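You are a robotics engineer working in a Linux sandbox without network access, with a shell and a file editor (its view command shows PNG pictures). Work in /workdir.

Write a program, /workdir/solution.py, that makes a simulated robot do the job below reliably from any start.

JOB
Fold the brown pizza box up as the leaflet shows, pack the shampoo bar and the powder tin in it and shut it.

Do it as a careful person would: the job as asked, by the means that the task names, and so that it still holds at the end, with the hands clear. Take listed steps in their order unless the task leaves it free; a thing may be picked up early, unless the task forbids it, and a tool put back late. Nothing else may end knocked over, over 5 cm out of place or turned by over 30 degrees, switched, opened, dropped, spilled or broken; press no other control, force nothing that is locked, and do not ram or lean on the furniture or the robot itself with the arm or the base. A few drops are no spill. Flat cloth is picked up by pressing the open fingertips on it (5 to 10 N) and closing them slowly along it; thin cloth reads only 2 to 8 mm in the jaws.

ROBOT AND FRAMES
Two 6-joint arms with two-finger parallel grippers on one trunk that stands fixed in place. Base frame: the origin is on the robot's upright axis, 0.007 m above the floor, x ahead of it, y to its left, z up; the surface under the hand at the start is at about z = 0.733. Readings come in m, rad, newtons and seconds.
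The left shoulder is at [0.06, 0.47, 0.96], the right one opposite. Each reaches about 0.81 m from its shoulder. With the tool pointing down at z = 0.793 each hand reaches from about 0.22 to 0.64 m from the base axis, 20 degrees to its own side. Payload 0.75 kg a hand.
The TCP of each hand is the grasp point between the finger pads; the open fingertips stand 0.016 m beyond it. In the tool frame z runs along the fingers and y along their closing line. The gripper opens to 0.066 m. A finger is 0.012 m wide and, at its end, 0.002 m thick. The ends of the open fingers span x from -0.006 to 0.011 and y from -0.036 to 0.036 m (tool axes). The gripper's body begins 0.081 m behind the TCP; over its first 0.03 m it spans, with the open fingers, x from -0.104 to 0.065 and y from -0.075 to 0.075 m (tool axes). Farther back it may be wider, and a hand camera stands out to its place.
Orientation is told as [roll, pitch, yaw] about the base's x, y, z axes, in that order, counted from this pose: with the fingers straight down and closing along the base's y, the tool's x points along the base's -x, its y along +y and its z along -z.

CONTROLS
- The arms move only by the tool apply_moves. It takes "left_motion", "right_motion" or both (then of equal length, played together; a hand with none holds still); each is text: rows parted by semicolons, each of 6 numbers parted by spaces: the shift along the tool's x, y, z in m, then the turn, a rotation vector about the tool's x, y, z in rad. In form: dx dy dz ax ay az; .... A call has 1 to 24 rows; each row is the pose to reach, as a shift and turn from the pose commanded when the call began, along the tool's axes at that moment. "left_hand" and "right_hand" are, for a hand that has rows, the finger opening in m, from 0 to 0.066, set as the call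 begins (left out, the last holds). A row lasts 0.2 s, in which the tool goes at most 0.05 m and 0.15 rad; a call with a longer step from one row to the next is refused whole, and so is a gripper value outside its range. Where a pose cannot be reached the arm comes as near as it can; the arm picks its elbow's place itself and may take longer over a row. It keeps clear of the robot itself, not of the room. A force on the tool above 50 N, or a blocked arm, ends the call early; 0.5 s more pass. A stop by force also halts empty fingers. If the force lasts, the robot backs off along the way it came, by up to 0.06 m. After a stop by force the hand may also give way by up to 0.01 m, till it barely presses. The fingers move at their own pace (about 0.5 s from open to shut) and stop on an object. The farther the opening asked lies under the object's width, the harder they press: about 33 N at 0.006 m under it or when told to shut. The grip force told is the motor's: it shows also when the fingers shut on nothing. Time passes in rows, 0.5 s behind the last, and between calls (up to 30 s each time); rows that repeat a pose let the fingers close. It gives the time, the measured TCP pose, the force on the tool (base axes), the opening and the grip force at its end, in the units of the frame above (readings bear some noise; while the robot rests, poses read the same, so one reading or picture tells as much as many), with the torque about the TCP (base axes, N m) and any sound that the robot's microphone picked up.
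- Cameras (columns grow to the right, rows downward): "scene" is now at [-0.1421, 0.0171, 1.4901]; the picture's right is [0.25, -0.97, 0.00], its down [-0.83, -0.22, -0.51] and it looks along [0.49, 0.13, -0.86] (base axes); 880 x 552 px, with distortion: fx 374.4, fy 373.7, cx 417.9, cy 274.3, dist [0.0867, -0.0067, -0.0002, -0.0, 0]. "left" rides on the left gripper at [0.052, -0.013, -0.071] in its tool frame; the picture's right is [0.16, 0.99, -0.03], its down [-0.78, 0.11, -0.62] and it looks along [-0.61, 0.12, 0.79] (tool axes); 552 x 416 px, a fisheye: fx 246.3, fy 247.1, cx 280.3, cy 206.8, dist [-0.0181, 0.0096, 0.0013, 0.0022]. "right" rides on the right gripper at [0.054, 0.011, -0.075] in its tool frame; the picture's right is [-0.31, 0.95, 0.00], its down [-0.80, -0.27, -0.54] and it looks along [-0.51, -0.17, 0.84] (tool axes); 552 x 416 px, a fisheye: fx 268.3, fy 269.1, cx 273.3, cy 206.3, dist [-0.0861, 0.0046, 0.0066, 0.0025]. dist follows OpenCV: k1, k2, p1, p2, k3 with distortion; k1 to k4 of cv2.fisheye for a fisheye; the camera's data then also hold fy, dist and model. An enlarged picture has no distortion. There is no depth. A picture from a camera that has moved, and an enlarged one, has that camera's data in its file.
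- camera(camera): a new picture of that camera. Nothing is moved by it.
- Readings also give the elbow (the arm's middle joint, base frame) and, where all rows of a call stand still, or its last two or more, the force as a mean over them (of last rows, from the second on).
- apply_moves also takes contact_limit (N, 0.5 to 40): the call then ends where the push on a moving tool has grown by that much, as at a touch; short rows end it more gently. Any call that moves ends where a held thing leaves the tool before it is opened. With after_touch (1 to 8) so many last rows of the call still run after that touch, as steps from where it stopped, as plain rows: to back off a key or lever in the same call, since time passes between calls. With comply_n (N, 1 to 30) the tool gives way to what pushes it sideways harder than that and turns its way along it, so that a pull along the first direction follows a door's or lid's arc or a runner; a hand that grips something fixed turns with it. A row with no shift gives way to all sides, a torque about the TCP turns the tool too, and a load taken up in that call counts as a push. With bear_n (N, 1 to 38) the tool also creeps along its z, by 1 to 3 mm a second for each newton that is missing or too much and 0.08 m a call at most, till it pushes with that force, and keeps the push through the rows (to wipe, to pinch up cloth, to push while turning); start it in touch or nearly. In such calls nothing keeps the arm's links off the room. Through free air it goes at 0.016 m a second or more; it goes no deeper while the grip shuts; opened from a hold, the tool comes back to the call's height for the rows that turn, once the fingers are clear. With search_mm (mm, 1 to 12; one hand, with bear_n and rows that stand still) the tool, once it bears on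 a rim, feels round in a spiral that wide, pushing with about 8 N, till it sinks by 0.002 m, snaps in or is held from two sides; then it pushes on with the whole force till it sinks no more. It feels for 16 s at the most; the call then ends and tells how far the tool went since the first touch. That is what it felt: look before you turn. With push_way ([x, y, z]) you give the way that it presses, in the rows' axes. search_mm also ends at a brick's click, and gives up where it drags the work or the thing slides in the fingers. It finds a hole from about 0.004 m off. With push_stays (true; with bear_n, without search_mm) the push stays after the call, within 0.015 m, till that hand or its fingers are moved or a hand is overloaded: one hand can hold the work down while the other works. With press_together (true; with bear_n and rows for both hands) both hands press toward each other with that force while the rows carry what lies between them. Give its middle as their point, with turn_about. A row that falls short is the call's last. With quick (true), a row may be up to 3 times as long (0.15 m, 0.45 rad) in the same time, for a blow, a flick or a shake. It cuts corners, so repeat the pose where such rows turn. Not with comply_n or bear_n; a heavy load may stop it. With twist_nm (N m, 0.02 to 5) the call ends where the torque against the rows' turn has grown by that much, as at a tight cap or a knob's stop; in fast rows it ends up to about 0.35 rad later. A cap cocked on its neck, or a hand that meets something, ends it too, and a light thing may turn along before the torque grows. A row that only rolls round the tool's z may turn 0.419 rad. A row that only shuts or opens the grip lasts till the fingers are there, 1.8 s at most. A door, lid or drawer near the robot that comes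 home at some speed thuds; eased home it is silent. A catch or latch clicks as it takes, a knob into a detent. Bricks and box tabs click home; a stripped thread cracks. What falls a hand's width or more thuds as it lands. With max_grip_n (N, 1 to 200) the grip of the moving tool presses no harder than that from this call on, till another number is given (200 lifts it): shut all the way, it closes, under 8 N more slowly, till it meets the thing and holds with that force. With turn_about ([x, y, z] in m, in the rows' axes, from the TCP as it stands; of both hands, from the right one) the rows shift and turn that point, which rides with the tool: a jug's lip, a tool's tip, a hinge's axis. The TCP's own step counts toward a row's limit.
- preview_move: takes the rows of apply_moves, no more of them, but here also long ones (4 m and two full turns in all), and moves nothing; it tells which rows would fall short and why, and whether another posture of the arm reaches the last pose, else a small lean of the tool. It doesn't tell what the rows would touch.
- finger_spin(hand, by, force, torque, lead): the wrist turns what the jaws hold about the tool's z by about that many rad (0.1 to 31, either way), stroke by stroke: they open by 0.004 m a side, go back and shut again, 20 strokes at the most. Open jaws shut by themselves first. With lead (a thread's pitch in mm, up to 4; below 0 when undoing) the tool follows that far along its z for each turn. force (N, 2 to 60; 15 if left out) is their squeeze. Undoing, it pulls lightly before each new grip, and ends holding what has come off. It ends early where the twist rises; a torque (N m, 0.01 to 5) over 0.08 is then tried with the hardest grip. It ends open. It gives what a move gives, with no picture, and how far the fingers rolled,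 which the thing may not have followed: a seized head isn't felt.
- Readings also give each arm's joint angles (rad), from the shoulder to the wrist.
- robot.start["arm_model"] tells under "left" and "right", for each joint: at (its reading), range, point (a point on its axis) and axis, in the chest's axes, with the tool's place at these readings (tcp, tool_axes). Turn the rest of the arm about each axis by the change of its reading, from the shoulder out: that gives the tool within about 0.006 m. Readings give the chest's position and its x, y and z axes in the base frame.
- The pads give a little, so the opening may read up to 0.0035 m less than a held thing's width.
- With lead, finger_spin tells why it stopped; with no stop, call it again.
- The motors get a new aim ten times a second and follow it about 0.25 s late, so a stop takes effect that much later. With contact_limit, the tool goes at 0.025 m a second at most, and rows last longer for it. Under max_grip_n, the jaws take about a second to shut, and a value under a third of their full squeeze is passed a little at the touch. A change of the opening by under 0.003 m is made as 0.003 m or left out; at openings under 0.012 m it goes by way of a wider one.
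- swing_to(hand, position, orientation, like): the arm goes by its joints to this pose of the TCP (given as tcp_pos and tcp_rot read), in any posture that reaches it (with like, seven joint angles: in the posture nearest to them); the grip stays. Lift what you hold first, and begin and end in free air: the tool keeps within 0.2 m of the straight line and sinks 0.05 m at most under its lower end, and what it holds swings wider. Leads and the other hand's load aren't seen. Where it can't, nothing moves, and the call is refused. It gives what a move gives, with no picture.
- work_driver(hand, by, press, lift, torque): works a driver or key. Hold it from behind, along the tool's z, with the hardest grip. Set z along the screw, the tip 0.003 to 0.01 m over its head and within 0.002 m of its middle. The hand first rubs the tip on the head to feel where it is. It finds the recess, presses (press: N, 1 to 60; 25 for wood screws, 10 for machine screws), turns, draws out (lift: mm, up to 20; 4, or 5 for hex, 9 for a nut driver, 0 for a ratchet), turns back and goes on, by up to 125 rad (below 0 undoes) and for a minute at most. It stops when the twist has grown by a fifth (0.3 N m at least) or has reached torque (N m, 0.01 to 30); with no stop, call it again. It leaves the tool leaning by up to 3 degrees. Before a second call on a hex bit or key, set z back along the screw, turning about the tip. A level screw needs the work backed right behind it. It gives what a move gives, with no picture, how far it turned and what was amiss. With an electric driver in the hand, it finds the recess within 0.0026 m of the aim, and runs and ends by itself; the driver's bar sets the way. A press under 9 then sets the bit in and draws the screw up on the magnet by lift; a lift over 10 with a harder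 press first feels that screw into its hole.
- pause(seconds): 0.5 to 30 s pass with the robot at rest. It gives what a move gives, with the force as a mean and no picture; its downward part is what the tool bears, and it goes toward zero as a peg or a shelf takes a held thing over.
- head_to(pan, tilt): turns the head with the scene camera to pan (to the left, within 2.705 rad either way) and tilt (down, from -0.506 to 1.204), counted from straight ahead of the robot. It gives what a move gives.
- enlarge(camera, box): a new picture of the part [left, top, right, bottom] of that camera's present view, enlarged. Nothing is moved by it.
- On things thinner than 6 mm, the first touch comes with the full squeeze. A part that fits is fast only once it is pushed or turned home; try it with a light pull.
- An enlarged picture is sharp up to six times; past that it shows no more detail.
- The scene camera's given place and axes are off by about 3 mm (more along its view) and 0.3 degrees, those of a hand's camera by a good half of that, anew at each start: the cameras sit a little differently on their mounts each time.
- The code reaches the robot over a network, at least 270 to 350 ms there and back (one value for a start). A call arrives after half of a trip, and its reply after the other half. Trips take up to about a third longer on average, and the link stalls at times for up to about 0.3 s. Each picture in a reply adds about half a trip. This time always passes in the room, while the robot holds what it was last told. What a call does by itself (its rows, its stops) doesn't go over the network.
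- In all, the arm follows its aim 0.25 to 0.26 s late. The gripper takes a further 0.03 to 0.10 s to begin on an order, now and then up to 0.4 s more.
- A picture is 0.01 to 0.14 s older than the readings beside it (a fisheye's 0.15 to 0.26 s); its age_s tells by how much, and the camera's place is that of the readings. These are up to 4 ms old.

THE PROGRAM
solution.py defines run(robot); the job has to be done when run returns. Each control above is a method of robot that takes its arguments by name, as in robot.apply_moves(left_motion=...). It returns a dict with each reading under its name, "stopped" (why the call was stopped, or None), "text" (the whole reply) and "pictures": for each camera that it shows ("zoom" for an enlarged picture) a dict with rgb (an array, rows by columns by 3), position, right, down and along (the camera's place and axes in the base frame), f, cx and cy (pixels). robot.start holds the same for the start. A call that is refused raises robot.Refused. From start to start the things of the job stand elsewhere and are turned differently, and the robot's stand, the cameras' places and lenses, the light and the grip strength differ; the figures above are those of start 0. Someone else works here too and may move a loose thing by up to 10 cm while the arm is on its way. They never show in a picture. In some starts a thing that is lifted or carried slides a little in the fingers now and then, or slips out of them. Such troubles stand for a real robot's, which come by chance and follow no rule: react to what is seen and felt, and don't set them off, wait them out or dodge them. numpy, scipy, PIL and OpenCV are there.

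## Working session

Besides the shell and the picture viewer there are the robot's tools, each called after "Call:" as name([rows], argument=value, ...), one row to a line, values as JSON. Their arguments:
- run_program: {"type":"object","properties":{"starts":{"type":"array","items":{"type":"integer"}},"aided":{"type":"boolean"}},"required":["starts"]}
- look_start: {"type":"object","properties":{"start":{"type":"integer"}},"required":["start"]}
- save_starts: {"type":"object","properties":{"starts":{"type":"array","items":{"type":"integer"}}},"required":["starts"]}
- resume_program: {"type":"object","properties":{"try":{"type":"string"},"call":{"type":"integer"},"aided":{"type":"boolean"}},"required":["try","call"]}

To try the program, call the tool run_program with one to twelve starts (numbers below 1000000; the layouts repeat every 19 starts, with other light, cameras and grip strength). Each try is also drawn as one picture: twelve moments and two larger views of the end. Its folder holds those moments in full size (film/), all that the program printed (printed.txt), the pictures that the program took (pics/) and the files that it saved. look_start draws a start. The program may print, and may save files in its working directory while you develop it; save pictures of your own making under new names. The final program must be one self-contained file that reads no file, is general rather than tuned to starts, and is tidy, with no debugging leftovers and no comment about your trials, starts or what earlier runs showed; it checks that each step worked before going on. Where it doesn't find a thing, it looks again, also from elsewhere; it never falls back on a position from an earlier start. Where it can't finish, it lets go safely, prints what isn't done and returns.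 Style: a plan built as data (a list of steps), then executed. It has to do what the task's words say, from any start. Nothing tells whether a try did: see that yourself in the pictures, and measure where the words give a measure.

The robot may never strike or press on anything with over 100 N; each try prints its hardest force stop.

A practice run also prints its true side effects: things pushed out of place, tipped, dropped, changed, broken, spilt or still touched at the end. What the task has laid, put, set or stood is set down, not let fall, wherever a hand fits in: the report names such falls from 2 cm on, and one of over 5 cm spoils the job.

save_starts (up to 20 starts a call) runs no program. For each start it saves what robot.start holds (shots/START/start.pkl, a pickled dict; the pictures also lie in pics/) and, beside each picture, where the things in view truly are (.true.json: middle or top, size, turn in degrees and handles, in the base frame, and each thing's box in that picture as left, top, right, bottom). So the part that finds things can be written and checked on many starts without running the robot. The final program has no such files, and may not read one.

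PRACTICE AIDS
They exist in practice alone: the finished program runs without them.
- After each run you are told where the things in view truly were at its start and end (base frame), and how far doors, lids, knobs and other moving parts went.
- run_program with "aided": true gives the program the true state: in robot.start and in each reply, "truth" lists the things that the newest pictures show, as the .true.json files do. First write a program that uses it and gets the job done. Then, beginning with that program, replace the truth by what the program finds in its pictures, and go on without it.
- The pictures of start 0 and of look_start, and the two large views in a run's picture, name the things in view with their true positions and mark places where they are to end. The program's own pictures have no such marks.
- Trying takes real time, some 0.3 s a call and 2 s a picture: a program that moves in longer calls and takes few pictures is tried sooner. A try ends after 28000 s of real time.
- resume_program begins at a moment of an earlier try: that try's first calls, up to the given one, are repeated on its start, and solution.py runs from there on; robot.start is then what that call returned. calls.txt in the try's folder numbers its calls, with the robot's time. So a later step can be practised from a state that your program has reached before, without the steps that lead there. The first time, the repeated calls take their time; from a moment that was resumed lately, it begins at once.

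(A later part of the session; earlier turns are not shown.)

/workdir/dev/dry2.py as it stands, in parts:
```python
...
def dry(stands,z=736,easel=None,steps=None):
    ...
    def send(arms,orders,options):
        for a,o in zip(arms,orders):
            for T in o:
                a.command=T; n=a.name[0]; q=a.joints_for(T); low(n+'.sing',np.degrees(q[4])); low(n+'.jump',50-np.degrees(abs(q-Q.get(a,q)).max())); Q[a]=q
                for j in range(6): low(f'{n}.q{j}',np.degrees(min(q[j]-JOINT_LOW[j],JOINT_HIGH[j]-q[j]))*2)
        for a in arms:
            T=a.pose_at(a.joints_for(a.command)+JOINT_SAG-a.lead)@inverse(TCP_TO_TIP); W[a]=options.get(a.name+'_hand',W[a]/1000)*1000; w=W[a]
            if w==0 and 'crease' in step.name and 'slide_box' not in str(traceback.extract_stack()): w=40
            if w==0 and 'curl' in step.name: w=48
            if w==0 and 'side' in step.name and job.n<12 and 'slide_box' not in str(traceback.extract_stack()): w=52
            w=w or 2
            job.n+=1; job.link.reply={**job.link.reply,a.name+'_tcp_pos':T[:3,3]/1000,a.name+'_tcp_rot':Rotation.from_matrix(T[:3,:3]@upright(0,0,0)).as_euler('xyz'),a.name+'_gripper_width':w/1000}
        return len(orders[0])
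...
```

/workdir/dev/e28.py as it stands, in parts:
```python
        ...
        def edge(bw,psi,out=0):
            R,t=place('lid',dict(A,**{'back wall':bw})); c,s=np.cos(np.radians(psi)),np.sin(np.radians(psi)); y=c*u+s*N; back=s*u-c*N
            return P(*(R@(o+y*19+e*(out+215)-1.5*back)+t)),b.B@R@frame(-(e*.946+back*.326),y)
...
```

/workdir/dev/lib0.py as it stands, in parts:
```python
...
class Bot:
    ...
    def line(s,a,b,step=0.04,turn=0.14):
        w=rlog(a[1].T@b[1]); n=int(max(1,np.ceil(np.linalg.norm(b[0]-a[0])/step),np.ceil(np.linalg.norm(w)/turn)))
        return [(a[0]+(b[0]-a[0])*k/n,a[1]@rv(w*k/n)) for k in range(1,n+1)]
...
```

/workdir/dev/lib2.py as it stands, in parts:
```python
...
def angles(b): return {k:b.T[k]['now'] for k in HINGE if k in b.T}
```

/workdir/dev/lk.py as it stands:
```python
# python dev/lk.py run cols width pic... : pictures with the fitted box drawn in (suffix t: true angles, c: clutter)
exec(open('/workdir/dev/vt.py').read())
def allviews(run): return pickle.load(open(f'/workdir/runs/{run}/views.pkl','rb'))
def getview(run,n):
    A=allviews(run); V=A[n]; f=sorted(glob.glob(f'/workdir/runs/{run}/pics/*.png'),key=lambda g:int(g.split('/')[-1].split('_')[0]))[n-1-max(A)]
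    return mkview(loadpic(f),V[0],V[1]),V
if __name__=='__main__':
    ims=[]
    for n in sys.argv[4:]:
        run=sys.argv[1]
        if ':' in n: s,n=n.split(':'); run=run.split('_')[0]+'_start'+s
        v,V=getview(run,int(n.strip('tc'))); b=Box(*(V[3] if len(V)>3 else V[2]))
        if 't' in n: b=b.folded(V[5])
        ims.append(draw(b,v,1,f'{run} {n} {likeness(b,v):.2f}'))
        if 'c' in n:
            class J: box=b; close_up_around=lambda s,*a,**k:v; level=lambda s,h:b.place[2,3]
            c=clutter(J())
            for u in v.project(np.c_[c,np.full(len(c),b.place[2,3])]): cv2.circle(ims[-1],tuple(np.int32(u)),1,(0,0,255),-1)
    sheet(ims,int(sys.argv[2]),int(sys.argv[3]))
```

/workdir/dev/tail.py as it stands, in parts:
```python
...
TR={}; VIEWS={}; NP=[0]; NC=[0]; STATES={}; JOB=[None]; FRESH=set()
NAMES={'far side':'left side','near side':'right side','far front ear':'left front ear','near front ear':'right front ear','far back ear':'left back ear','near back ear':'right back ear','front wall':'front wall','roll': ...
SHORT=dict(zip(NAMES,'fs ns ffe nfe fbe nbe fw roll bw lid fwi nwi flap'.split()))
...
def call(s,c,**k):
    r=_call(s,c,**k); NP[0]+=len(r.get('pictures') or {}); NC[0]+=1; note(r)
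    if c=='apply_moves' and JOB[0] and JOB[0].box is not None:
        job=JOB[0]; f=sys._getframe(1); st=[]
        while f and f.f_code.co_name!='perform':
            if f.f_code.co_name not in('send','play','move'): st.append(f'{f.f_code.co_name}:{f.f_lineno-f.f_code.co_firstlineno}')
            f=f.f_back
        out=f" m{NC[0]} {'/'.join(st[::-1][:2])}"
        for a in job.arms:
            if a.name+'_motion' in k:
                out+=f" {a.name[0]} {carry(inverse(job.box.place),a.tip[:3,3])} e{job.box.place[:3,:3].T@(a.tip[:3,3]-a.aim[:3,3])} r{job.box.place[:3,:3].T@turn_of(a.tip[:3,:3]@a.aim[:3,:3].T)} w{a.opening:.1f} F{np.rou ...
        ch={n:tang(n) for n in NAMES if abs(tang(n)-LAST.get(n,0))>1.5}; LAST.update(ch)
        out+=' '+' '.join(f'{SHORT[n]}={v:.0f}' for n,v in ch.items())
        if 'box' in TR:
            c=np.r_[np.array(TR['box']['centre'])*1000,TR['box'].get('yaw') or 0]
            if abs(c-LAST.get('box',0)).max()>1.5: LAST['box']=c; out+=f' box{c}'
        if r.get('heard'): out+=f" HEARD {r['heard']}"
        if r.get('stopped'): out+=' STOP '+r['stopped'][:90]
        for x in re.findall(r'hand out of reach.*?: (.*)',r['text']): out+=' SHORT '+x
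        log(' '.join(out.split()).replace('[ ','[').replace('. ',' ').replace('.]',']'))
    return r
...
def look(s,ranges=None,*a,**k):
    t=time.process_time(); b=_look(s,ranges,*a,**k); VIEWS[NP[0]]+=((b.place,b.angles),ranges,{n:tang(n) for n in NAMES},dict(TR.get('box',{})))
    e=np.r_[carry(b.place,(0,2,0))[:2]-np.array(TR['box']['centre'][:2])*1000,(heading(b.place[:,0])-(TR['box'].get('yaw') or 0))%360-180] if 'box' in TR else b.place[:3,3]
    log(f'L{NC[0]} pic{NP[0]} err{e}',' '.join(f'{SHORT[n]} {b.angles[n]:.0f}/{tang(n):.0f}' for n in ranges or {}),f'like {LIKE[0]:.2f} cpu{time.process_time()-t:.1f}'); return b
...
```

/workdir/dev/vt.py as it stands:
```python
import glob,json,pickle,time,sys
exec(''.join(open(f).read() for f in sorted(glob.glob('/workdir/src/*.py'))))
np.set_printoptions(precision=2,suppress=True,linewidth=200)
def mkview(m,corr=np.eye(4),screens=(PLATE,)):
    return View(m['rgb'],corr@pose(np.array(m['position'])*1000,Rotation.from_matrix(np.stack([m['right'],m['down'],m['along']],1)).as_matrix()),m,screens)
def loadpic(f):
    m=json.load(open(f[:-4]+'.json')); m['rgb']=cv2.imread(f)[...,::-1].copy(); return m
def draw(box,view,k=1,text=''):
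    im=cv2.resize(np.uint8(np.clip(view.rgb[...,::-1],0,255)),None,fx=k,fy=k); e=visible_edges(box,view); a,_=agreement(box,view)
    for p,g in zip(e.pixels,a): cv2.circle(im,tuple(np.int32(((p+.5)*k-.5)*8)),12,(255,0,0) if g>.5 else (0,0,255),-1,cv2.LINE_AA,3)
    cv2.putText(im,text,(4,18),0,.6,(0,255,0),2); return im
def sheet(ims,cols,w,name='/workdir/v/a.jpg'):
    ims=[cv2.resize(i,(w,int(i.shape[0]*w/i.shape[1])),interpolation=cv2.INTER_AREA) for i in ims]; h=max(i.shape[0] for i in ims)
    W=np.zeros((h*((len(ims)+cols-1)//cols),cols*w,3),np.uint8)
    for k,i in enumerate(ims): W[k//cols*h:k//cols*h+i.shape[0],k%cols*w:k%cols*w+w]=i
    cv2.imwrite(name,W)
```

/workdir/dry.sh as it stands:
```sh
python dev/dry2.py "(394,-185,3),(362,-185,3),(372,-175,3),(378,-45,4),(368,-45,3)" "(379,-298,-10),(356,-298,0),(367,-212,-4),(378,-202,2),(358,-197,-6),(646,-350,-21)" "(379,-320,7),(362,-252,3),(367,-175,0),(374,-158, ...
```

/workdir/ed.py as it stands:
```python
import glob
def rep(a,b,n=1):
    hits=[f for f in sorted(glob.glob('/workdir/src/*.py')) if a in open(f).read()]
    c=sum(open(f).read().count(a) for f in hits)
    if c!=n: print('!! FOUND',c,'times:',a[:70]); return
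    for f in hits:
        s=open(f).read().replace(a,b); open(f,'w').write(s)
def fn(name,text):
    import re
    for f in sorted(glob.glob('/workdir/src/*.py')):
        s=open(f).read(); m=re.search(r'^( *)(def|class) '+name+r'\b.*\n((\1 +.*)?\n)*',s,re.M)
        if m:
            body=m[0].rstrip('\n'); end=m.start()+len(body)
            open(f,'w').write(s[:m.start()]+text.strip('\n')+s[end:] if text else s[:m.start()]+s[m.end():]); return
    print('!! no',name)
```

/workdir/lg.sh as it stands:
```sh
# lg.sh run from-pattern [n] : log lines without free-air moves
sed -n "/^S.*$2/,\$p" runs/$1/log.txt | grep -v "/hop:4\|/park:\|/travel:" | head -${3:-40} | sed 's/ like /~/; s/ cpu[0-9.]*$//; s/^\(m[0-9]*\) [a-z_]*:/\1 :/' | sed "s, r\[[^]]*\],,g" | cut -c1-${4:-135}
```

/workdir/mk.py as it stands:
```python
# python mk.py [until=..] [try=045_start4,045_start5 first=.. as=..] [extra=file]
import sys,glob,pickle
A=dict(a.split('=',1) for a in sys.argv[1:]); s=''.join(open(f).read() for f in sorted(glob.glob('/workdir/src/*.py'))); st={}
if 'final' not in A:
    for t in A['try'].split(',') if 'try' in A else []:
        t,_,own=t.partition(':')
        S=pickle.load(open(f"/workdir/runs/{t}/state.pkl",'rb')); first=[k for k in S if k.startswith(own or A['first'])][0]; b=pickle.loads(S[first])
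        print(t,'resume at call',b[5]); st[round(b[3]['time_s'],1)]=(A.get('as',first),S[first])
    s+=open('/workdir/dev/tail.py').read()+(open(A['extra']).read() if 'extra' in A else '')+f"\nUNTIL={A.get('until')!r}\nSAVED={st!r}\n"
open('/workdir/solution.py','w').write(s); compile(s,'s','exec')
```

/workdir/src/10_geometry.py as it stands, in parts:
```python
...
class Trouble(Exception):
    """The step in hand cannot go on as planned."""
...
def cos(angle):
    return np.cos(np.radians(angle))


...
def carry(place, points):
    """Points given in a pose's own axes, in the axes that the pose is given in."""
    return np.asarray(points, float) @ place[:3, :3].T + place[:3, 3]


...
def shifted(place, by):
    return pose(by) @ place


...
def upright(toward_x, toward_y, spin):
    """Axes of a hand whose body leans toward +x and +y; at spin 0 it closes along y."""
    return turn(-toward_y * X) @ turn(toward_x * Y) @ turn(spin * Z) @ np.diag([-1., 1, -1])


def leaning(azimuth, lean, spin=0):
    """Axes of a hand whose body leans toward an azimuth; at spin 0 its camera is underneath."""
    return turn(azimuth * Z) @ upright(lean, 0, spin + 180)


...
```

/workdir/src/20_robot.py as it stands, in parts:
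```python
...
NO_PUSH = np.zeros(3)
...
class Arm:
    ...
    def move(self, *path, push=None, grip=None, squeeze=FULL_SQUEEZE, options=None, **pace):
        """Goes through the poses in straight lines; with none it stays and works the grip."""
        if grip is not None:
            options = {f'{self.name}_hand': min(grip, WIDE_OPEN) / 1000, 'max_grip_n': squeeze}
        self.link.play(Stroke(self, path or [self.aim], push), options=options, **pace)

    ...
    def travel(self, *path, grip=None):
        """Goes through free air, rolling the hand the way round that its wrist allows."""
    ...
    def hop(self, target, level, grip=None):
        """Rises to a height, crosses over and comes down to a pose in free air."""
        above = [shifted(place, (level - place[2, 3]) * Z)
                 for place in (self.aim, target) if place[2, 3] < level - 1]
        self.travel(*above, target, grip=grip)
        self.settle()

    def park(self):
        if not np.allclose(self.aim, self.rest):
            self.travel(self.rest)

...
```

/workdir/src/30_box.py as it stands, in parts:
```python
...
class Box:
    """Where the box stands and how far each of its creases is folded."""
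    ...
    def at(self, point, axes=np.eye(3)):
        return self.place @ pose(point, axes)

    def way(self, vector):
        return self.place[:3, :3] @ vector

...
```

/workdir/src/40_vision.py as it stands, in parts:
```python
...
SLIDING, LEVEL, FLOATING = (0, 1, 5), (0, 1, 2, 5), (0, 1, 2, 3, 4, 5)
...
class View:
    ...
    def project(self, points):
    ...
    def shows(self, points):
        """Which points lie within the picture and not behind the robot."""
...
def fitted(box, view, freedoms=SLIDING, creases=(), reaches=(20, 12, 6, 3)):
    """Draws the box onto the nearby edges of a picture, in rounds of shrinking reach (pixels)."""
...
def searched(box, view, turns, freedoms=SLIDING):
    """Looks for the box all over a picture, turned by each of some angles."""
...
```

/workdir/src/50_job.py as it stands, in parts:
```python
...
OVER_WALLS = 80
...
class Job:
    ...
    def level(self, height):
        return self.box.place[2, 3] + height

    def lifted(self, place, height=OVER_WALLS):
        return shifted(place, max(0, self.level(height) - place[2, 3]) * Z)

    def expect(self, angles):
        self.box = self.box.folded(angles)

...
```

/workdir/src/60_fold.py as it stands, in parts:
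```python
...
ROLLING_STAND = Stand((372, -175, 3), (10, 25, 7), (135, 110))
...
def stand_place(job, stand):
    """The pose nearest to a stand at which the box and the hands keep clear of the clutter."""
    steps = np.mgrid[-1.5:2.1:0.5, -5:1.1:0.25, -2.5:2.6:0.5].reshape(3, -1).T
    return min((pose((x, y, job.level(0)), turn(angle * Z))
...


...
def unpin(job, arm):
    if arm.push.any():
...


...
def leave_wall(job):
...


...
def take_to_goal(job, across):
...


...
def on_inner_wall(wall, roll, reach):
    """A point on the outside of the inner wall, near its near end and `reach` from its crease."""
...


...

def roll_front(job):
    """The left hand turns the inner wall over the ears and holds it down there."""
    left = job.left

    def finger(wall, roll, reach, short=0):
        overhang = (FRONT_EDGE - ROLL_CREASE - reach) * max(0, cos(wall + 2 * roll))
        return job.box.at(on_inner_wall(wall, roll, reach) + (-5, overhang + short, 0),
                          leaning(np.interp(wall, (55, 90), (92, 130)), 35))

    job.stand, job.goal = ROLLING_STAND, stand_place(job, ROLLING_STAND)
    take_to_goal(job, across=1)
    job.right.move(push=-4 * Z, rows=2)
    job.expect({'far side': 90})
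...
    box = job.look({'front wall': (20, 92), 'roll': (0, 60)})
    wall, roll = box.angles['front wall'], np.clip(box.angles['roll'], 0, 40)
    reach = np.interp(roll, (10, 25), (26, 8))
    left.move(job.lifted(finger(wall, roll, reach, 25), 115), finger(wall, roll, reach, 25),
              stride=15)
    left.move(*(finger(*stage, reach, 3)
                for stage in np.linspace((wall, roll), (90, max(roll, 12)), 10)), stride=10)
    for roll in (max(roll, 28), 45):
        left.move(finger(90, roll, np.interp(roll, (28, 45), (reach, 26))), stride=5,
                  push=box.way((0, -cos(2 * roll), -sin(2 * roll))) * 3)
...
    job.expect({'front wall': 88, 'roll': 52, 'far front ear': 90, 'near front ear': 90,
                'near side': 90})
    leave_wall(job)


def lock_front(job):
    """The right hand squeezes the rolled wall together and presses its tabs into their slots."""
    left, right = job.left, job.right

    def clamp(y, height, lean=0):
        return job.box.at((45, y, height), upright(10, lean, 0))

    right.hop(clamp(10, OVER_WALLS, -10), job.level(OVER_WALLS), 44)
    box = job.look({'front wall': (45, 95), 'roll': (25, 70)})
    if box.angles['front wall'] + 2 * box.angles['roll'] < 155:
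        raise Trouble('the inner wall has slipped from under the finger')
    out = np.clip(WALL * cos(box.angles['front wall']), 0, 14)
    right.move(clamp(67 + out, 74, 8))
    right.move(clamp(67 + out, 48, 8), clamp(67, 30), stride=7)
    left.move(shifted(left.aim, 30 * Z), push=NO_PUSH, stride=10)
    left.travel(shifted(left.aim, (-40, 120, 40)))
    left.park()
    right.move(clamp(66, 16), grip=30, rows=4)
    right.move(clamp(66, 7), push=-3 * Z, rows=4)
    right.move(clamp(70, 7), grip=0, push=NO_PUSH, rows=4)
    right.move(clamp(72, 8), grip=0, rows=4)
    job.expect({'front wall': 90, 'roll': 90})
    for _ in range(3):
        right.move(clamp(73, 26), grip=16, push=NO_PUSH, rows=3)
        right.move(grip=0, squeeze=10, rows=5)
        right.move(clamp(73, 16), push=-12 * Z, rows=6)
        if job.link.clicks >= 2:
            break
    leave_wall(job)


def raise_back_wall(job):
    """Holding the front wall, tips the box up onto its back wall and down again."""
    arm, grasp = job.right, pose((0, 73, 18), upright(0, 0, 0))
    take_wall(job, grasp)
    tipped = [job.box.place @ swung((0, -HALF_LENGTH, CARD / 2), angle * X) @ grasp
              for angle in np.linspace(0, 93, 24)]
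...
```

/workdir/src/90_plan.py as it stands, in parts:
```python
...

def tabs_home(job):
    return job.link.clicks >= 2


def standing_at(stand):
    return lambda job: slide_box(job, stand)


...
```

View /workdir/v/a.jpg

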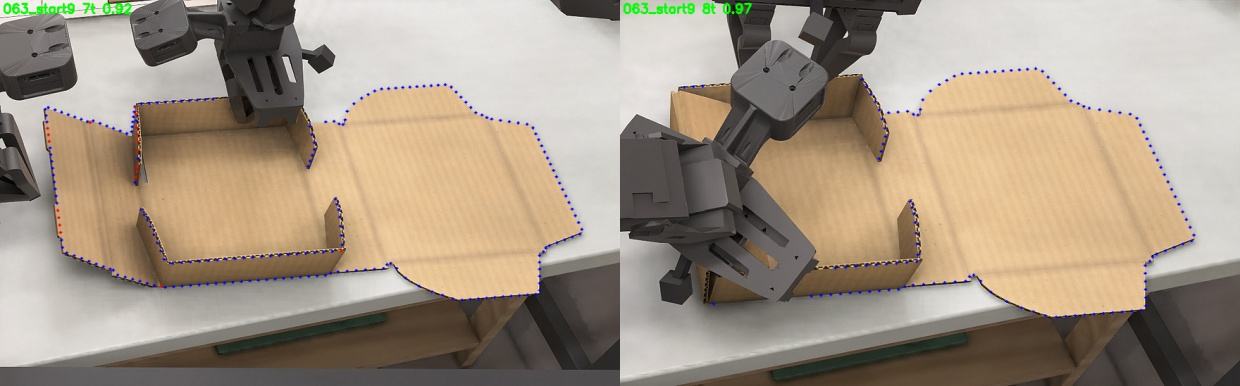

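```bash
cd /workdir && cat > /tmp/e.py <<'EOF'
import sys; sys.path.insert(0,'/workdir')
from ed import *
fn('roll_front','''
def roll_front(job):
    """The left hand turns the inner wall over the ears and holds it down there."""
    left = job.left

    def finger(wall, roll, reach, short=0):
        overhang = 20 * max(0, cos(wall + 2 * roll)) * (reach > 0)
        return job.box.at(on_inner_wall(wall, roll, reach) + (-5, overhang + short, 0),
                          leaning(np.interp(wall, (55, 90), (92, 130)), 35))

    job.stand, job.goal = ROLLING_STAND, stand_place(job, ROLLING_STAND)
    take_to_goal(job, across=1)
    job.right.move(push=-4 * Z, rows=2)
    job.expect({'far side': 90})
    left.hop(job.lifted(finger(45, 0, 26, 25), 115), job.level(130), 0)
    box = job.look({'front wall': (20, 92), 'roll': (0, 70)})
    wall, roll = box.angles['front wall'], box.angles['roll']
    start, raised, half_over = (((wall, roll, 26), (90, 12, 26), (90, 28, 26)) if roll < 15 else
                                ((wall, 0, -13), (95, 0, -13), (90, 40, 4)))
    left.move(job.lifted(finger(*start, 25), 115), finger(*start, 25), stride=15)
    left.move(*(finger(*stage, 3) for stage in np.linspace(start, raised, 10)), stride=10)
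    left.move(finger(*half_over), push=box.way((0, -2, -2)), stride=5)
    left.move(finger(90, 45, 26), push=-3 * Z, stride=5)
    left.move(shifted(left.aim, -10 * Z), push=-4 * Z, rows=4)
    job.expect({'front wall': 88, 'roll': 54, 'far front ear': 90, 'near front ear': 90,
                'near side': 88, 'far side': 88})
    leave_wall(job)
''')
fn('lock_front','''
def lock_front(job):
    """The right hand squeezes the rolled wall together; the left presses its tabs home."""
    left, right = job.left, job.right

    def clamp(y, height, lean=0):
        return job.box.at((45, y, height), upright(14, lean, 0))

    def on_top(height):
        return job.box.at((-50, 67, height), leaning(115, 48))

    right.hop(clamp(10, OVER_WALLS, -10), job.level(OVER_WALLS), 54)
    job.look()
    right.move(clamp(71, 74, 12))
    right.move(clamp(71, 42, 12), stride=7)
    right.move(clamp(62, 33, 10), grip=33, rows=4)
    right.move(clamp(63, 27, 5), rows=3)
    left.move(shifted(left.aim, 30 * Z), on_top(72), push=NO_PUSH, stride=10)
    right.move(clamp(66, 17, 3), grip=27, rows=4)
    right.move(clamp(73, 19, 3), grip=0, squeeze=15, rows=6)
    right.move(clamp(73, 19), grip=0, squeeze=8, rows=3)
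    if not 5 < right.opening < 13:
        raise Trouble('the inner wall does not come round the ears')
    job.expect({'front wall': 90, 'roll': 90})
    left.move(on_top(51), stride=6)
    for force in (10, 18, 26):
        if not tabs_home(job):
            left.move(push=-force * Z, rows=5)
    unpin(job, left)
    left.park()
    leave_wall(job)


def tabs_home(job):
    return job.link.clicks >= 2
''')
rep('''def tabs_home(job):
    return job.link.clicks >= 2


def standing_at''','def standing_at')
p='/workdir/dev/tail.py'; s=open(p).read()
s=s.replace("        if 'box' in TR:\n            c=np.r_","        if 'roll' in ch or 'lock_front' in out: out+=f\" top={TR.get('wall top',{}).get('now',0):.0f}\"+''.join('*'+SHORT[n] for n in list(NAMES)[:4]+['front wall','roll'] if NAMES[n] not in FRESH)\n        if 'box' in TR:\n            c=np.r_")
open(p,'w').write(s)
EOF
python /tmp/e.py; sed -i "s/            w=w or 2/            w=w or (8 if 'lock' in step.name else 2)/" dev/dry2.py; sh dry.sh | grep "roll it"; python mk.py try=061_start1,061_start9 "first=roll the" "as=raise the front wall" "until=raise the back"
```

```text
   roll it over the ears and lock its tabs l.sing=3@28
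   roll it over the ears and lock its tabs l.sing=6@23
   roll it over the ears and lock its tabs l.sing=1@23
   roll it over the ears and lock its tabs r.reach=13@12 r.q1=12@13 l.sing=8@28
061_start1 resume at call 325
061_start9 resume at call 356
```

```bash
cd /workdir && sed -i 's/job.box.at((-50, 67, height), leaning(115, 48))/job.box.at((-52, 64, height), leaning(138, 40))/' src/60_fold.py && sh dry.sh | grep "roll it"; python mk.py try=061_start1,061_start9 "first=roll the" "as=raise the front wall" "until=raise the back"
```

```text
   roll it over the ears and lock its tabs r.reach=13@12 r.q1=12@13 l.sing=14@0
061_start1 resume at call 325
061_start9 resume at call 356
```

Call:
resume_program(try="061_start9", call=356, aided=true)

```text
start 9: the program ran to its end; ended at 1097 s after 189 calls; force stops 0; side effects: none; picture: runs/064_start9/film.png
truly, at the start (base frame, m): brown pizza box middle [0.453, -0.006, 0.744], turned -168.0 degrees; shampoo bar middle [0.356, 0.249, 0.757], turned 20.0 degrees; brown pizza box inside top [0.453, -0.007, 0.746], turned -168.0 degrees; powder tin middle [0.446, 0.269, 0.757], turned 40.0 degrees; goods tray middle [0.402, 0.263, 0.749], turned -69.0 degrees; brown pizza box right side middle [0.35, -0.027, 0.744], turned to -0.0 degrees (shut 90.0, open 0.0); brown pizza box right back ear middle [0.37, -0.125, 0.744], turned to 0.0 degrees (shut 90.0, open 0.0); brown pizza box back wall middle [0.473, -0.104, 0.744], turned to -0.0 degrees (shut 90.0, open 0.0); brown pizza box right front ear middle [0.329, 0.073, 0.744], turned to -0.0 degrees (shut 90.0, open 0.0); brown pizza box inner wall middle [0.422, 0.146, 0.744], turned to 0.0 degrees (shut 90.0, open 0.0); brown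 pizza box right lid wing middle [0.4, -0.22, 0.744], turned to 0.0 degrees (shut 90.0, open 0.0); brown pizza box front wall middle [0.433, 0.093, 0.744], turned to -0.0 degrees (shut 90.0, open 0.0); brown pizza box wall top middle [0.427, 0.12, 0.744], turned to -0.0 degrees (shut 90.0, open 0.0); brown pizza box lid middle [0.493, -0.198, 0.744], turned to 0.0 degrees (shut 90.0, open 0.0); brown pizza box left side middle [0.557, 0.016, 0.744], turned to -0.0 degrees (shut 90.0, open 0.0); brown pizza box left back ear middle [0.577, -0.083, 0.744], turned to 0.0 degrees (shut 90.0, open 0.0)
truly, at the end (base frame, m): brown pizza box middle [0.381, -0.208, 0.745], turned -164.0 degrees; shampoo bar middle [0.356, 0.249, 0.757], turned 20.0 degrees; brown pizza box inside top [0.381, -0.21, 0.746], turned -164.0 degrees; powder tin middle [0.446, 0.269, 0.757], turned 40.0 degrees; brown pizza box right lid wing middle [0.343, -0.426, 0.745], turned to 0.5 degrees (shut 90.0, open 0.0); brown pizza box lid flap middle [0.459, -0.485, 0.745], turned to 0.2 degrees (shut 90.0, open 0.0); brown pizza box right back ear middle [0.347, -0.299, 0.771], turned to 79.7 degrees (shut 90.0, open 0.0); brown pizza box lid middle [0.434, -0.397, 0.745], turned to -0.0 degrees (shut 90.0, open 0.0); laundry tub middle [0.545, 0.524, 0.782], turned -78.0 degrees; brown pizza box back wall middle [0.408, -0.305, 0.745], turned to 0.0 degrees (shut 90.0, open 0.0); checked towel middle [0.562, 0.553, 0.771], its own corners [[0.49, 0.516, 0.748], [0.558, 0.457, 0.765], [0.684, 0.642, 0.795], [0.505, 0.499, 0.792]], 19% lying open; brown pizza box right side middle [0.3, -0.231, 0.769], turned to 84.8 degrees (shut 90.0, open 0.0); brown pizza box left back ear middle [0.457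, -0.267, 0.771], turned to 80.8 degrees (shut 90.0, open 0.0); goods tray middle [0.402, 0.263, 0.749], turned -69.0 degrees; brown pizza box left lid wing middle [0.527, -0.374, 0.745], turned to 0.2 degrees (shut 90.0, open 0.0); brown pizza box right front ear middle [0.307, -0.15, 0.771], turned to 83.7 degrees (shut 90.0, open 0.0)
truly, parts that move: brown pizza box right side turns from 90 (shut) to 0 (open) degrees: -0 at the start, -0 to 89.1 on the way, 84.8 at the end; brown pizza box right back ear turns from 90 (shut) to 0 (open) degrees: 0 at the start, 0 to 80.5 on the way, 79.7 at the end; brown pizza box back wall turns from 90 (shut) to 0 (open) degrees: -0 at the start, -1.4 to 0.5 on the way, 0 at the end; brown pizza box right front ear turns from 90 (shut) to 0 (open) degrees: -0 at the start, -0 to 99 on the way, 83.7 at the end; brown pizza box inner wall turns from 90 (shut) to 0 (open) degrees: 0 at the start, 0 to 118.6 on the way, 67.6 at the end; brown pizza box right lid wing turns from 90 (shut) to 0 (open) degrees: 0 at the start, 0 to 0.5 on the way, 0.5 at the end; brown pizza box front wall turns from 90 (shut) to 0 (open) degrees: -0 at the start, -0.2 to 91.4 on the way, 53.9 at the end; brown pizza box wall top turns from 90 (shut) to 0 (open) degrees: -0 at the start, -0 to 78.8 on the way, 43.7 at the end
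Trying to roll it over the ears and lock its tabs: the inner wall does not come round the ears.
Trying to roll it over the ears and lock its tabs: the check did not pass.
Trying to roll it over the ears and lock its tabs: the check did not pass.
Trying to roll it over the ears and lock its tabs: the check did not pass.
FAILED roll it over the ears and lock its tabs
```

```bash
cd /workdir; sh lg.sh 064_start9 "roll it" 32 150 | tail -25
```

```text
m386 :10/take_to_goal:3 r [82.9 -28.7 15.6] e[2.8 -0.3 3.6] w1.9 F[-6 -5 2] box[383 -181 746 -174]
m387 :11 r [83.4 -35.3 11.9] e[1.9 -0.3 -0.1] w2.3 F[2 1 5] fw=25 box[381 -181 744 -174]
m389 :13/hop:5 l [-54.5 176.7 114 ] e[0.5 2.7 -1 ] w0.0 F[-4 7 2] ffe=81
L390 pic7 err[-1.7  4.7  0.3] fw 24/25 roll 1/1~0.97
m391 :18 l [-52.4 193.9 35.1] e[2.6 0.1 1.6] w0.0 F[1 -2 3]
m392 :19 l [-53.3 70.3 78.7] e[1.7 1.3 -1.8] w0.0 F[-3 10 2] fs=90 ns=79 ffe=90 nfe=91 fw=90 roll=7 top=7 box[382 -183 744 -174]
m393 :20 l [-52.7 52.6 70 ] e[2.3 -0.1 -1.3] w0.0 F[-3 13 3] nfe=95 roll=22 top=31
m394 :21 l [-52.7 44.9 60.3] e[2.3 -0.9 4.4] w0.0 F[-4 10 10] ns=82 ffe=93 nfe=98 roll=36 top=51
m395 :22 l [-52.9 43.5 53.3] e[2.1 -2.3 7.5] w0.0 F[-1 5 10] ffe=98 roll=46 top=50
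m396 :25/leave_wall:1 r [79.6 -31.3 11 ] e[0.1 -0.2 -1 ] w44.5 F[0 -1 -4] fs=88 ns=85 ffe=90 nfe=94 roll=52 top=62
m397 :25/leave_wall:2 r [79.9 -31.5 81 ] e[0.5 -0.4 1 ] w44.5 F[0 0 -3] fs=86 nfe=89 fw=85 roll=55 top=67
m399 :10/hop:5 r [45.5 10 80.2] e[0.5 -0 0.2] w54.3 F[-4 -4 2] top=70
L400 pic8 err[-2.9  4.3  0.9] ~0.92
m401 :12 r [46.1 72.9 72.9] e[1.1 1.9 -1.1] w54.3 F[-10 -10 0] roll=56 top=71
m402 :13 r [46.5 71.8 42.2] e[1.5 0.8 0.2] w54.3 F[2 1 3] top=71
m403 :14 r [46 65.1 35.4] e[1 3.1 2.4] w32.7 F[8 8 0] fs=88 ns=88 fw=87 roll=67 top=76
m404 :15 r [47.2 63 30.1] e[2.2 -0 3.1] w33.1 F[7 7 0] top=77
m405 :16 l [-53.1 63.8 67.6] e[-1.1 -0.2 -4.4] w0.0 F[4 -10 -4] top=78
m406 :17 r [49.1 62.8 20.5] e[4.1 -3.2 3.5] w27.4 F[4 2 6] roll=75 top=79 box[382 -185 744 -174]
m407 :18 r [46.7 72.2 18.9] e[1.7 -0.8 -0.1] w16.0 F[-8 -7 2] fw=89 roll=84 top=79 box[380 -181 745 -173]
m408 :19 r [46.7 73.1 18.9] e[1.7 0.1 -0.1] w16.0 F[8 8 -2] top=78
m409 :19/ease_off:2 r [46.1 72.6 19.9] e[1.1 -0.4 -2.1] w15.6 F[7 7 -4]
m410 :19/open_wide:1 r [46.9 71.8 21.2] e[1.9 -1.2 -0.8] w65.7 F[9 8 -3] fs=77 ns=85 ffe=80 nfe=84 fw=57 roll=48 top=46
m411 :19/draw_back:1 r [58.5 71.7 93.4] e[1.4 -1.3 -2.1] w65.7 F[0 0 -3] box[380 -183 745 -174]
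m412 :19/rise:1 r [60.4 73.6 198.5] e[3.4 0.6 -1.5] w65.7 F[-11 -10 -3]
```

```bash
cd /workdir && sh lg.sh 064_start9 "roll it" 200 150 | grep -A26 "^L.*fw 5" | head -28; sh lg.sh 064_start9 "roll it" 200 150 | grep " :26 l\| :18 r" | tail -8
```

```text
L470 pic15 err[-1.9  3.9  0.5] fw 51/50 roll 55/54~0.86
m471 :18 l [-56.9 128.9 32.4] e[-1.9 -0.4 -0.5] w0.0 F[0 0 3]
m472 :19 l [-55.5 78.4 42.7] e[-0.5 1 -0.6] w0.0 F[-5 16 5] ns=83 ffe=90 nfe=94 fw=90 roll=53 top=42
m473 :20 l [-59.8 72 46.4] e[-4.8 3.4 -10.5] w0.0 F[-5 15 2] box[379 -186 747 -171]
m474 :21 l [-64.1 52.3 42.6] e[-9.1 6.5 -13.2] w0.0 F[-8 19 4] ffe=98 box[381 -200 744 -165]
m475 :22 l [-64.1 49.3 42.7] e[-9.1 3.6 -3.1] w0.0 F[-8 16 12] ffe=103 nfe=96
m476 :25/leave_wall:1 r [81.6 -32.1 13.5] e[1.1 -0.3 1.5] w43.7 F[1 0 -4] fs=86 ffe=94 nfe=94 box[383 -204 744 -164]
m477 :25/leave_wall:2 r [80.4 -32.3 79.7] e[-0.2 -0.4 -0.3] w43.7 F[-1 0 -4]
m479 :10/hop:5 r [45.7 9.5 81.3] e[0.7 -0.5 1.3] w54.0 F[-8 -4 1] top=42
L482 pic18 err[-2.2  4.6  0.4] ~0.89
m483 :12 r [44.1 72.5 72.3] e[-0.9 1.5 -1.7] w54.0 F[-8 -9 0] top=42
m484 :13 r [45 71.2 42.4] e[-0 0.2 0.4] w54.0 F[-1 -1 2] top=43
m485 :14 r [47 63 36.1] e[2 1 3.1] w33.1 F[9 9 0] nfe=92 roll=62 top=43 box[385 -204 744 -163]
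m486 :15 r [48 62.6 31.9] e[3 -0.4 4.9] w33.1 F[7 6 2] ffe=92 roll=66 top=44
m487 :16 l [-53.1 62.9 69.9] e[-1.1 -1.1 -2.1] w0.0 F[-3 12 2] ns=85 ffe=89 nfe=89 fw=88 top=47
m488 :17 r [49 64.7 20.9] e[4 -1.3 3.9] w24.7 F[-2 1 8] roll=77 top=49 box[385 -206 745 -163]
m489 :18 r [47.5 70.6 18.5] e[2.5 -2.4 -0.5] w14.4 F[0 -3 3] fs=87 ns=87 fw=90 roll=85 top=57 box[383 -205 746 -163]
m490 :19 r [46.2 71.7 17.9] e[1.2 -1.3 -1.1] w8.7 F[8 7 -2] roll=90 top=61
m491 :23 l [-54.2 61.9 50.9] e[-2.2 -2.1 -0.1] w0.0 F[0 -1 3] top=61
m492 :26 l [-54 63 49.5] e[-2 -1 -1.5] w0.0 F[-1 5 12] top=62 box[381 -206 746 -164]
m493 :26 l [-54 63.6 49.2] e[-2 -0.4 -1.8] w0.0 F[1 -5 18] top=64
m494 :26 l [-53.9 64.3 48.8] e[-1.9 0.3 -2.2] w0.0 F[4 -16 25] top=68
m495 :27/unpin:2 l [-54.9 61.7 50.4] e[-2.9 -2.3 -0.6] w0.0 F[0 3 -3] top=70
m496 :27/unpin:3 l [-55.1 62.9 73.6] e[-3.1 -1.1 -6.4] w0.0 F[0 -4 -4] top=69
m498 :29/leave_wall:1 r [46.9 70.9 17.7] e[1.9 -2.1 -1.3] w44.1 F[7 6 -2] fw=88 roll=76 top=61
m499 :29/leave_wall:2 r [46.1 69.1 77.9] e[1.1 -3.9 -2.1] w43.7 F[0 0 -4] fs=83 ns=85 ffe=82 nfe=84 fw=54 roll=56 top=44
m500 :10/take_to_goal:2 r [90.9 -35.2 68.6] e[1.4 -0.2 0.6] w49.8 F[1 0 4]
--
m489 :18 r [47.5 70.6 18.5] e[2.5 -2.4 -0.5] w14.4 F[0 -3 3] fs=87 ns=87 fw=90 roll=85 top=57 box[383 -205 746 -163]
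m492 :26 l [-54 63 49.5] e[-2 -1 -1.5] w0.0 F[-1 5 12] top=62 box[381 -206 746 -164]
m493 :26 l [-54 63.6 49.2] e[-2 -0.4 -1.8] w0.0 F[1 -5 18] top=64
m494 :26 l [-53.9 64.3 48.8] e[-1.9 0.3 -2.2] w0.0 F[4 -16 25] top=68
m528 :18 r [47.4 71.6 18.4] e[2.4 -1.4 -0.6] w12.5 F[-6 -6 2] ns=87 fw=90 roll=86 top=59 box[380 -208 746 -164]
m531 :26 l [-51.5 62.6 49.6] e[0.5 -1.4 -1.4] w0.0 F[2 -9 13] top=63
m532 :26 l [-51.7 64.3 49.5] e[0.3 0.3 -1.5] w0.0 F[1 2 20] top=66 box[380 -209 748 -164]
m533 :26 l [-51.6 66.2 49.2] e[0.4 2.2 -1.8] w0.0 F[-1 8 27] top=70 box[380 -209 750 -164]
```

```bash
cd /workdir && grep -l click runs/*/printed.txt runs/*/log.txt runs/*/*.txt 2>/dev/null | sort -u | tr '\n' ' '; echo; for f in $(grep -l click runs/*/printed.txt runs/*/log.txt | head -3); do echo == $f; grep -B7 -m1 click $f | cut -c1-230; done
```

```text
runs/026_start4/log.txt runs/027_start4/log.txt runs/051_start2/log.txt runs/058_start0/log.txt runs/060_start1/printed.txt runs/060_start3/printed.txt runs/060_start8/printed.txt runs/060_start9/printed.txt runs/061_start3/log.txt 
== runs/060_start1/printed.txt
Traceback (most recent call last):
  File "solution.py", line 1849, in run
    STATES[step.name]=freeze(job); pickle.dump(STATES,open('state.pkl','wb'))
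                      ~~~~~~^^^^^
  File "solution.py", line 1836, in freeze
    d=pickle.dumps(({k:({n:tuple(g) for n,g in v.items()} if k in('goods','packed') else v) for k,v in d.items()},job.box and (job.box.place,job.box.angles),[{k:v for k,v in a.__dict__.items() if k!='link'} for a in job.arms],
== runs/060_start3/printed.txt
Traceback (most recent call last):
  File "solution.py", line 1849, in run
    STATES[step.name]=freeze(job); pickle.dump(STATES,open('state.pkl','wb'))
                      ~~~~~~^^^^^
  File "solution.py", line 1836, in freeze
    d=pickle.dumps(({k:({n:tuple(g) for n,g in v.items()} if k in('goods','packed') else v) for k,v in d.items()},job.box and (job.box.place,job.box.angles),[{k:v for k,v in a.__dict__.items() if k!='link'} for a in job.arms],
== runs/060_start8/printed.txt
Traceback (most recent call last):
  File "solution.py", line 1849, in run
    STATES[step.name]=freeze(job); pickle.dump(STATES,open('state.pkl','wb'))
                      ~~~~~~^^^^^
  File "solution.py", line 1836, in freeze
    d=pickle.dumps(({k:({n:tuple(g) for n,g in v.items()} if k in('goods','packed') else v) for k,v in d.items()},job.box and (job.box.place,job.box.angles),[{k:v for k,v in a.__dict__.items() if k!='link'} for a in job.arms],
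```

```bash
cd /workdir && for f in runs/026_start4 runs/051_start2 runs/058_start0; do echo == $f; grep -B6 -m1 click $f/log.txt | sed 's, r\[[^]]*\],,g' | cut -c1-200; done; cat > /tmp/v.py <<'EOF'
exec(open('/workdir/dev/lk.py').read().split("if __name__")[0])
ims=[]
for n in range(5,21):
    v,V=getview('061_start9',n); b=Box(*V[2])
    b=fitted(searched(b,v,(-4,0,4),FLOATING),v,FLOATING,(),(24,16,10,6,3,2))
    p=v.project(carry(b.place,[(-45,70,3),(-45,80,3),(-45,170,3),(-45,180,3)]))
    ims.append((np.linalg.norm(p[0]-p[1])*v.shows(carry(b.place,[(-45,70,3),(45,70,3),(-45,178,3)])).all(),n,v,b))
ims.sort(key=lambda t:-t[0]); out=[]
for _,n,v,b in ims[:2]:
    g=np.mgrid[-90:90:0.3,55:190:0.3].reshape(2,-1).T; u=v.project(carry(b.place,np.c_[g,np.full(len(g),3)])).reshape(600,450,2).astype(np.float32)
    im=cv2.remap(np.uint8(v.rgb),u,None,cv2.INTER_CUBIC)[...,::-1].copy()
    for y in (69.8,76.6,177.5): cv2.line(im,(int((y-55)/.3),280),(int((y-55)/.3),320),(255,0,0))
    out.append(im)
cv2.imwrite('/workdir/v/a.jpg',np.hstack(out))
EOF
python /tmp/v.py
```

```text
== runs/026_start4
chest axes: [[1.0, 0.0, 0.0003], [0.0, 1.0, -0.0001], [-0.0003, 0.0001, 1.0]]
head pan, tilt: [0.239, 1.129]
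stops so far: 1, the hardest at 50 N
off r aim [-0. 71. 77.] tip [-3.4 73.9 76.9] F [ 1.  1. -3.] box [0. 0. 2.] -166.0 0 w 50.3 0.2 [88.3, 88.3, 89.7, 70.1, 107.8]
anchor r 643.0 [ 0.7 -0.2 -1.5]
30 r aim [ 0.  44.7 90.6] tip [ 0.3 44.6 92.1] F [ 8.  2. -1.] box [ -0. -14.  48.] -166.0 25 w 8.9 22.9 [65.2, 66.9, 90.5, 77.9, 102.5, 9.0, 15.6, 0.2, 0.5]
['heard: click, click']
== runs/051_start2
m402 lock_front:15 r [46.7 70.9 22 ] e[1.7 4.9 6 ] w30.8 F[-6 -6 7] roll=72 box[402 -147 741 -174]
m403 lock_front:16 r [46 71.1 9 ] e[1 5.1 2 ] w30.8 F[2 2 6] roll=77
m404 lock_front:17 r [45.5 72.6 8.2] e[0.5 2.6 1.2] w8.3 F[-8 -8 6] fw=90 roll=90 box[401 -155 741 -175]
m405 lock_front:18 r [45.8 72.8 8.2] e[0.8 0.8 0.2] w8.3 F[-10 -10 3]
m406 lock_front:21 r [45.2 72.9 21.6] e[0.2 -0.1 -4.4] w16.3 F[-1 -2 -4]
m407 lock_front:22 r [47.8 73.5 25.9] e[2.8 0.5 -0.1] w8.8 F[4 2 -3] box[402 -153 743 -175]
m408 lock_front:23 r [47.8 73.4 15.5] e[2.8 0.4 -0.5] w9.4 F[2 0 15] box[402 -153 741 -175] HEARD click, click
== runs/058_start0
m303 lock_front:16 r [46.2 70.6 19.7] e[1.2 4.6 12.7] w30.2 F[-2 -1 0] STOP stopped in row 1 (right hand): the held thing left the tool; the commanded pose is now the
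m304 lock_front:16 r [46.3 71.1 12.1] e[1.3 5.1 5.1] w30.2 F[3 3 6] roll=76
m305 lock_front:17 r [45.3 72.3 11.4] e[0.3 2.3 4.4] w8.3 F[-7 -7 4] fs=88 fw=90 roll=90 box[366 -176 735 180]
m306 lock_front:18 r [45.6 72.7 11.4] e[0.6 0.7 3.4] w8.3 F[-7 -9 2]
m307 lock_front:21 r [44 74 24.6] e[-1 1 -1.4] w16.4 F[0 -2 -4]
m308 lock_front:22 r [44.8 74.2 27.1] e[-0.2 1.2 1.1] w8.6 F[-2 -3 0] box[367 -174 736 180]
m309 lock_front:23 r [46 74.8 20.3] e[1 1.8 4.3] w9.2 F[0 -1 18] HEARD click, click
```

View /workdir/v/a.jpg

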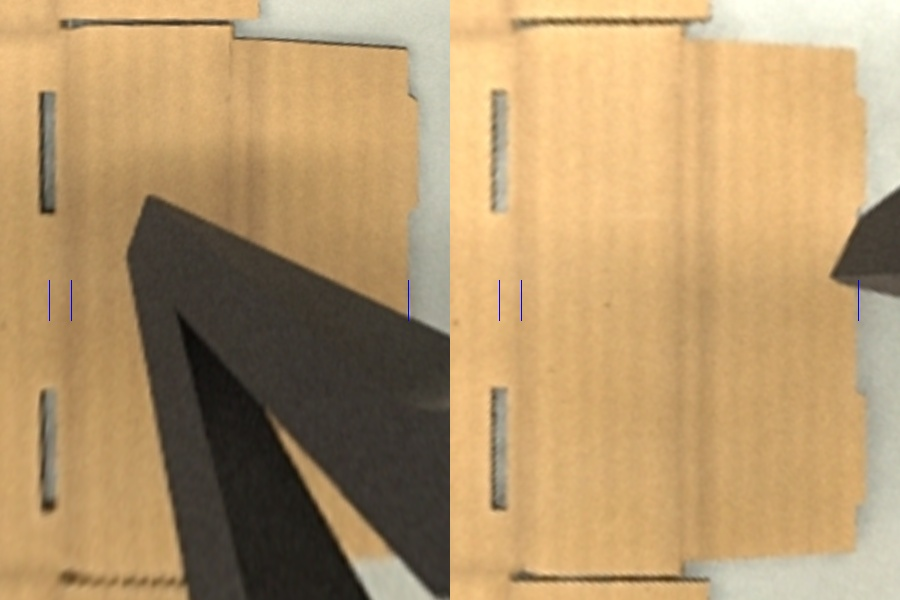

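```bash
cd /workdir && cat > /tmp/e.py <<'EOF'
import sys; sys.path.insert(0,'/workdir')
from ed import *
fn('roll_front','''
def roll_front(job):
    """The left hand turns the inner wall over the ears and holds it down there.

    If it is turned over already, the hand holds the front wall upright by its top edge.
    """
    left = job.left

    def finger(wall, roll, reach, short=0):
        overhang = 20 * max(0, cos(wall + 2 * roll)) * (reach > 0)
        return job.box.at(on_inner_wall(wall, roll, reach) + (-5, overhang + short, 0),
                          leaning(np.interp(wall, (55, 90), (92, 130)), 35))

    def set_upright(start, end):
        left.move(job.lifted(finger(*start, 25), 115), finger(*start, 25), stride=15)
        left.move(*(finger(*stage, 3) for stage in np.linspace(start, end, 10)), stride=10)

    job.stand, job.goal = ROLLING_STAND, stand_place(job, ROLLING_STAND)
    take_to_goal(job, across=1)
    job.right.move(push=-4 * Z, rows=2)
    job.expect({'far side': 90})
    left.hop(job.lifted(finger(45, 0, 26, 25), 115), job.level(130), 0)
    box = job.look({'front wall': (15, 92), 'roll': (0, 70)})
    wall, roll = box.angles['front wall'], box.angles['roll']
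    if roll < 30:
        set_upright((wall, roll, 26 - roll / 2), (90, max(roll, 12), 26 - roll / 2))
        left.move(finger(90, 30, 26), push=box.way((0, -2, -2)), stride=5)
        left.move(finger(90, 45, 26), push=-3 * Z, stride=5)
        left.move(shifted(left.aim, -10 * Z), push=-4 * Z, rows=4)
    else:
        set_upright((wall, 0, -13), (90, 0, -11))
        left.move(push=box.way((0, -4, -12)), rows=4)
    job.expect({'front wall': 88, 'roll': 54, 'far front ear': 90, 'near front ear': 90,
                'near side': 88, 'far side': 88})
    leave_wall(job)
''')
fn('lock_front','''
def lock_front(job):
    """The right hand squeezes the rolled wall together; the left presses its tabs home.

    The jaws shut on a slant, which lifts the tabs over the floor instead of wedging them on it.
    """
    left, right = job.left, job.right

    def clamp(y, height, lean=0):
        return job.box.at((45, y, height), upright(14, lean, 0))

    def on_top(y, height):
        return job.box.at((-52, y, height), leaning(138, 40))

    right.hop(clamp(10, OVER_WALLS, -10), job.level(OVER_WALLS), 54)
    job.look()
    right.move(clamp(71, 80, 12))
    right.move(clamp(71, 42, 12), stride=7)
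    right.move(clamp(62, 33, 8), grip=33, rows=4)
    right.move(clamp(63, 26), rows=3)
    left.move(shifted(left.aim, 30 * Z), on_top(58, 72), push=NO_PUSH, stride=10)
    for slant, y, force in ((5, 58, 20), (7, 55, 27), (10, 61, 32)):
        right.move(clamp(66, 11, -slant), grip=27, push=-2 * Z, rows=4)
        right.move(clamp(72, 12), grip=0, rows=6)
        if 5 < right.opening < 12:
            right.move(grip=0, squeeze=8, push=-7 * Z, rows=3)
            left.move(on_top(y, 49 + 0.7 * (y - 58)), stride=6)
            left.move(push=-force * Z, rows=10)
            left.move(push=NO_PUSH, rows=3)
            left.move(on_top(y, 72), stride=10)
        if tabs_home(job):
            break
    job.expect({'front wall': 90, 'roll': 90} if tabs_home(job) else {'front wall': 55})
    left.travel(job.lifted(left.aim, 120))
    left.park()
    leave_wall(job)
''')
EOF
python /tmp/e.py; sh dry.sh | grep "roll it"; python mk.py try=061_start1,061_start9 "first=roll the" "as=raise the front wall" "until=fold the near wing"
```

```text
   roll it over the ears and lock its tabs r.reach=13@15 r.q1=12@16 l.sing=14@0
061_start1 resume at call 325
061_start9 resume at call 356
```

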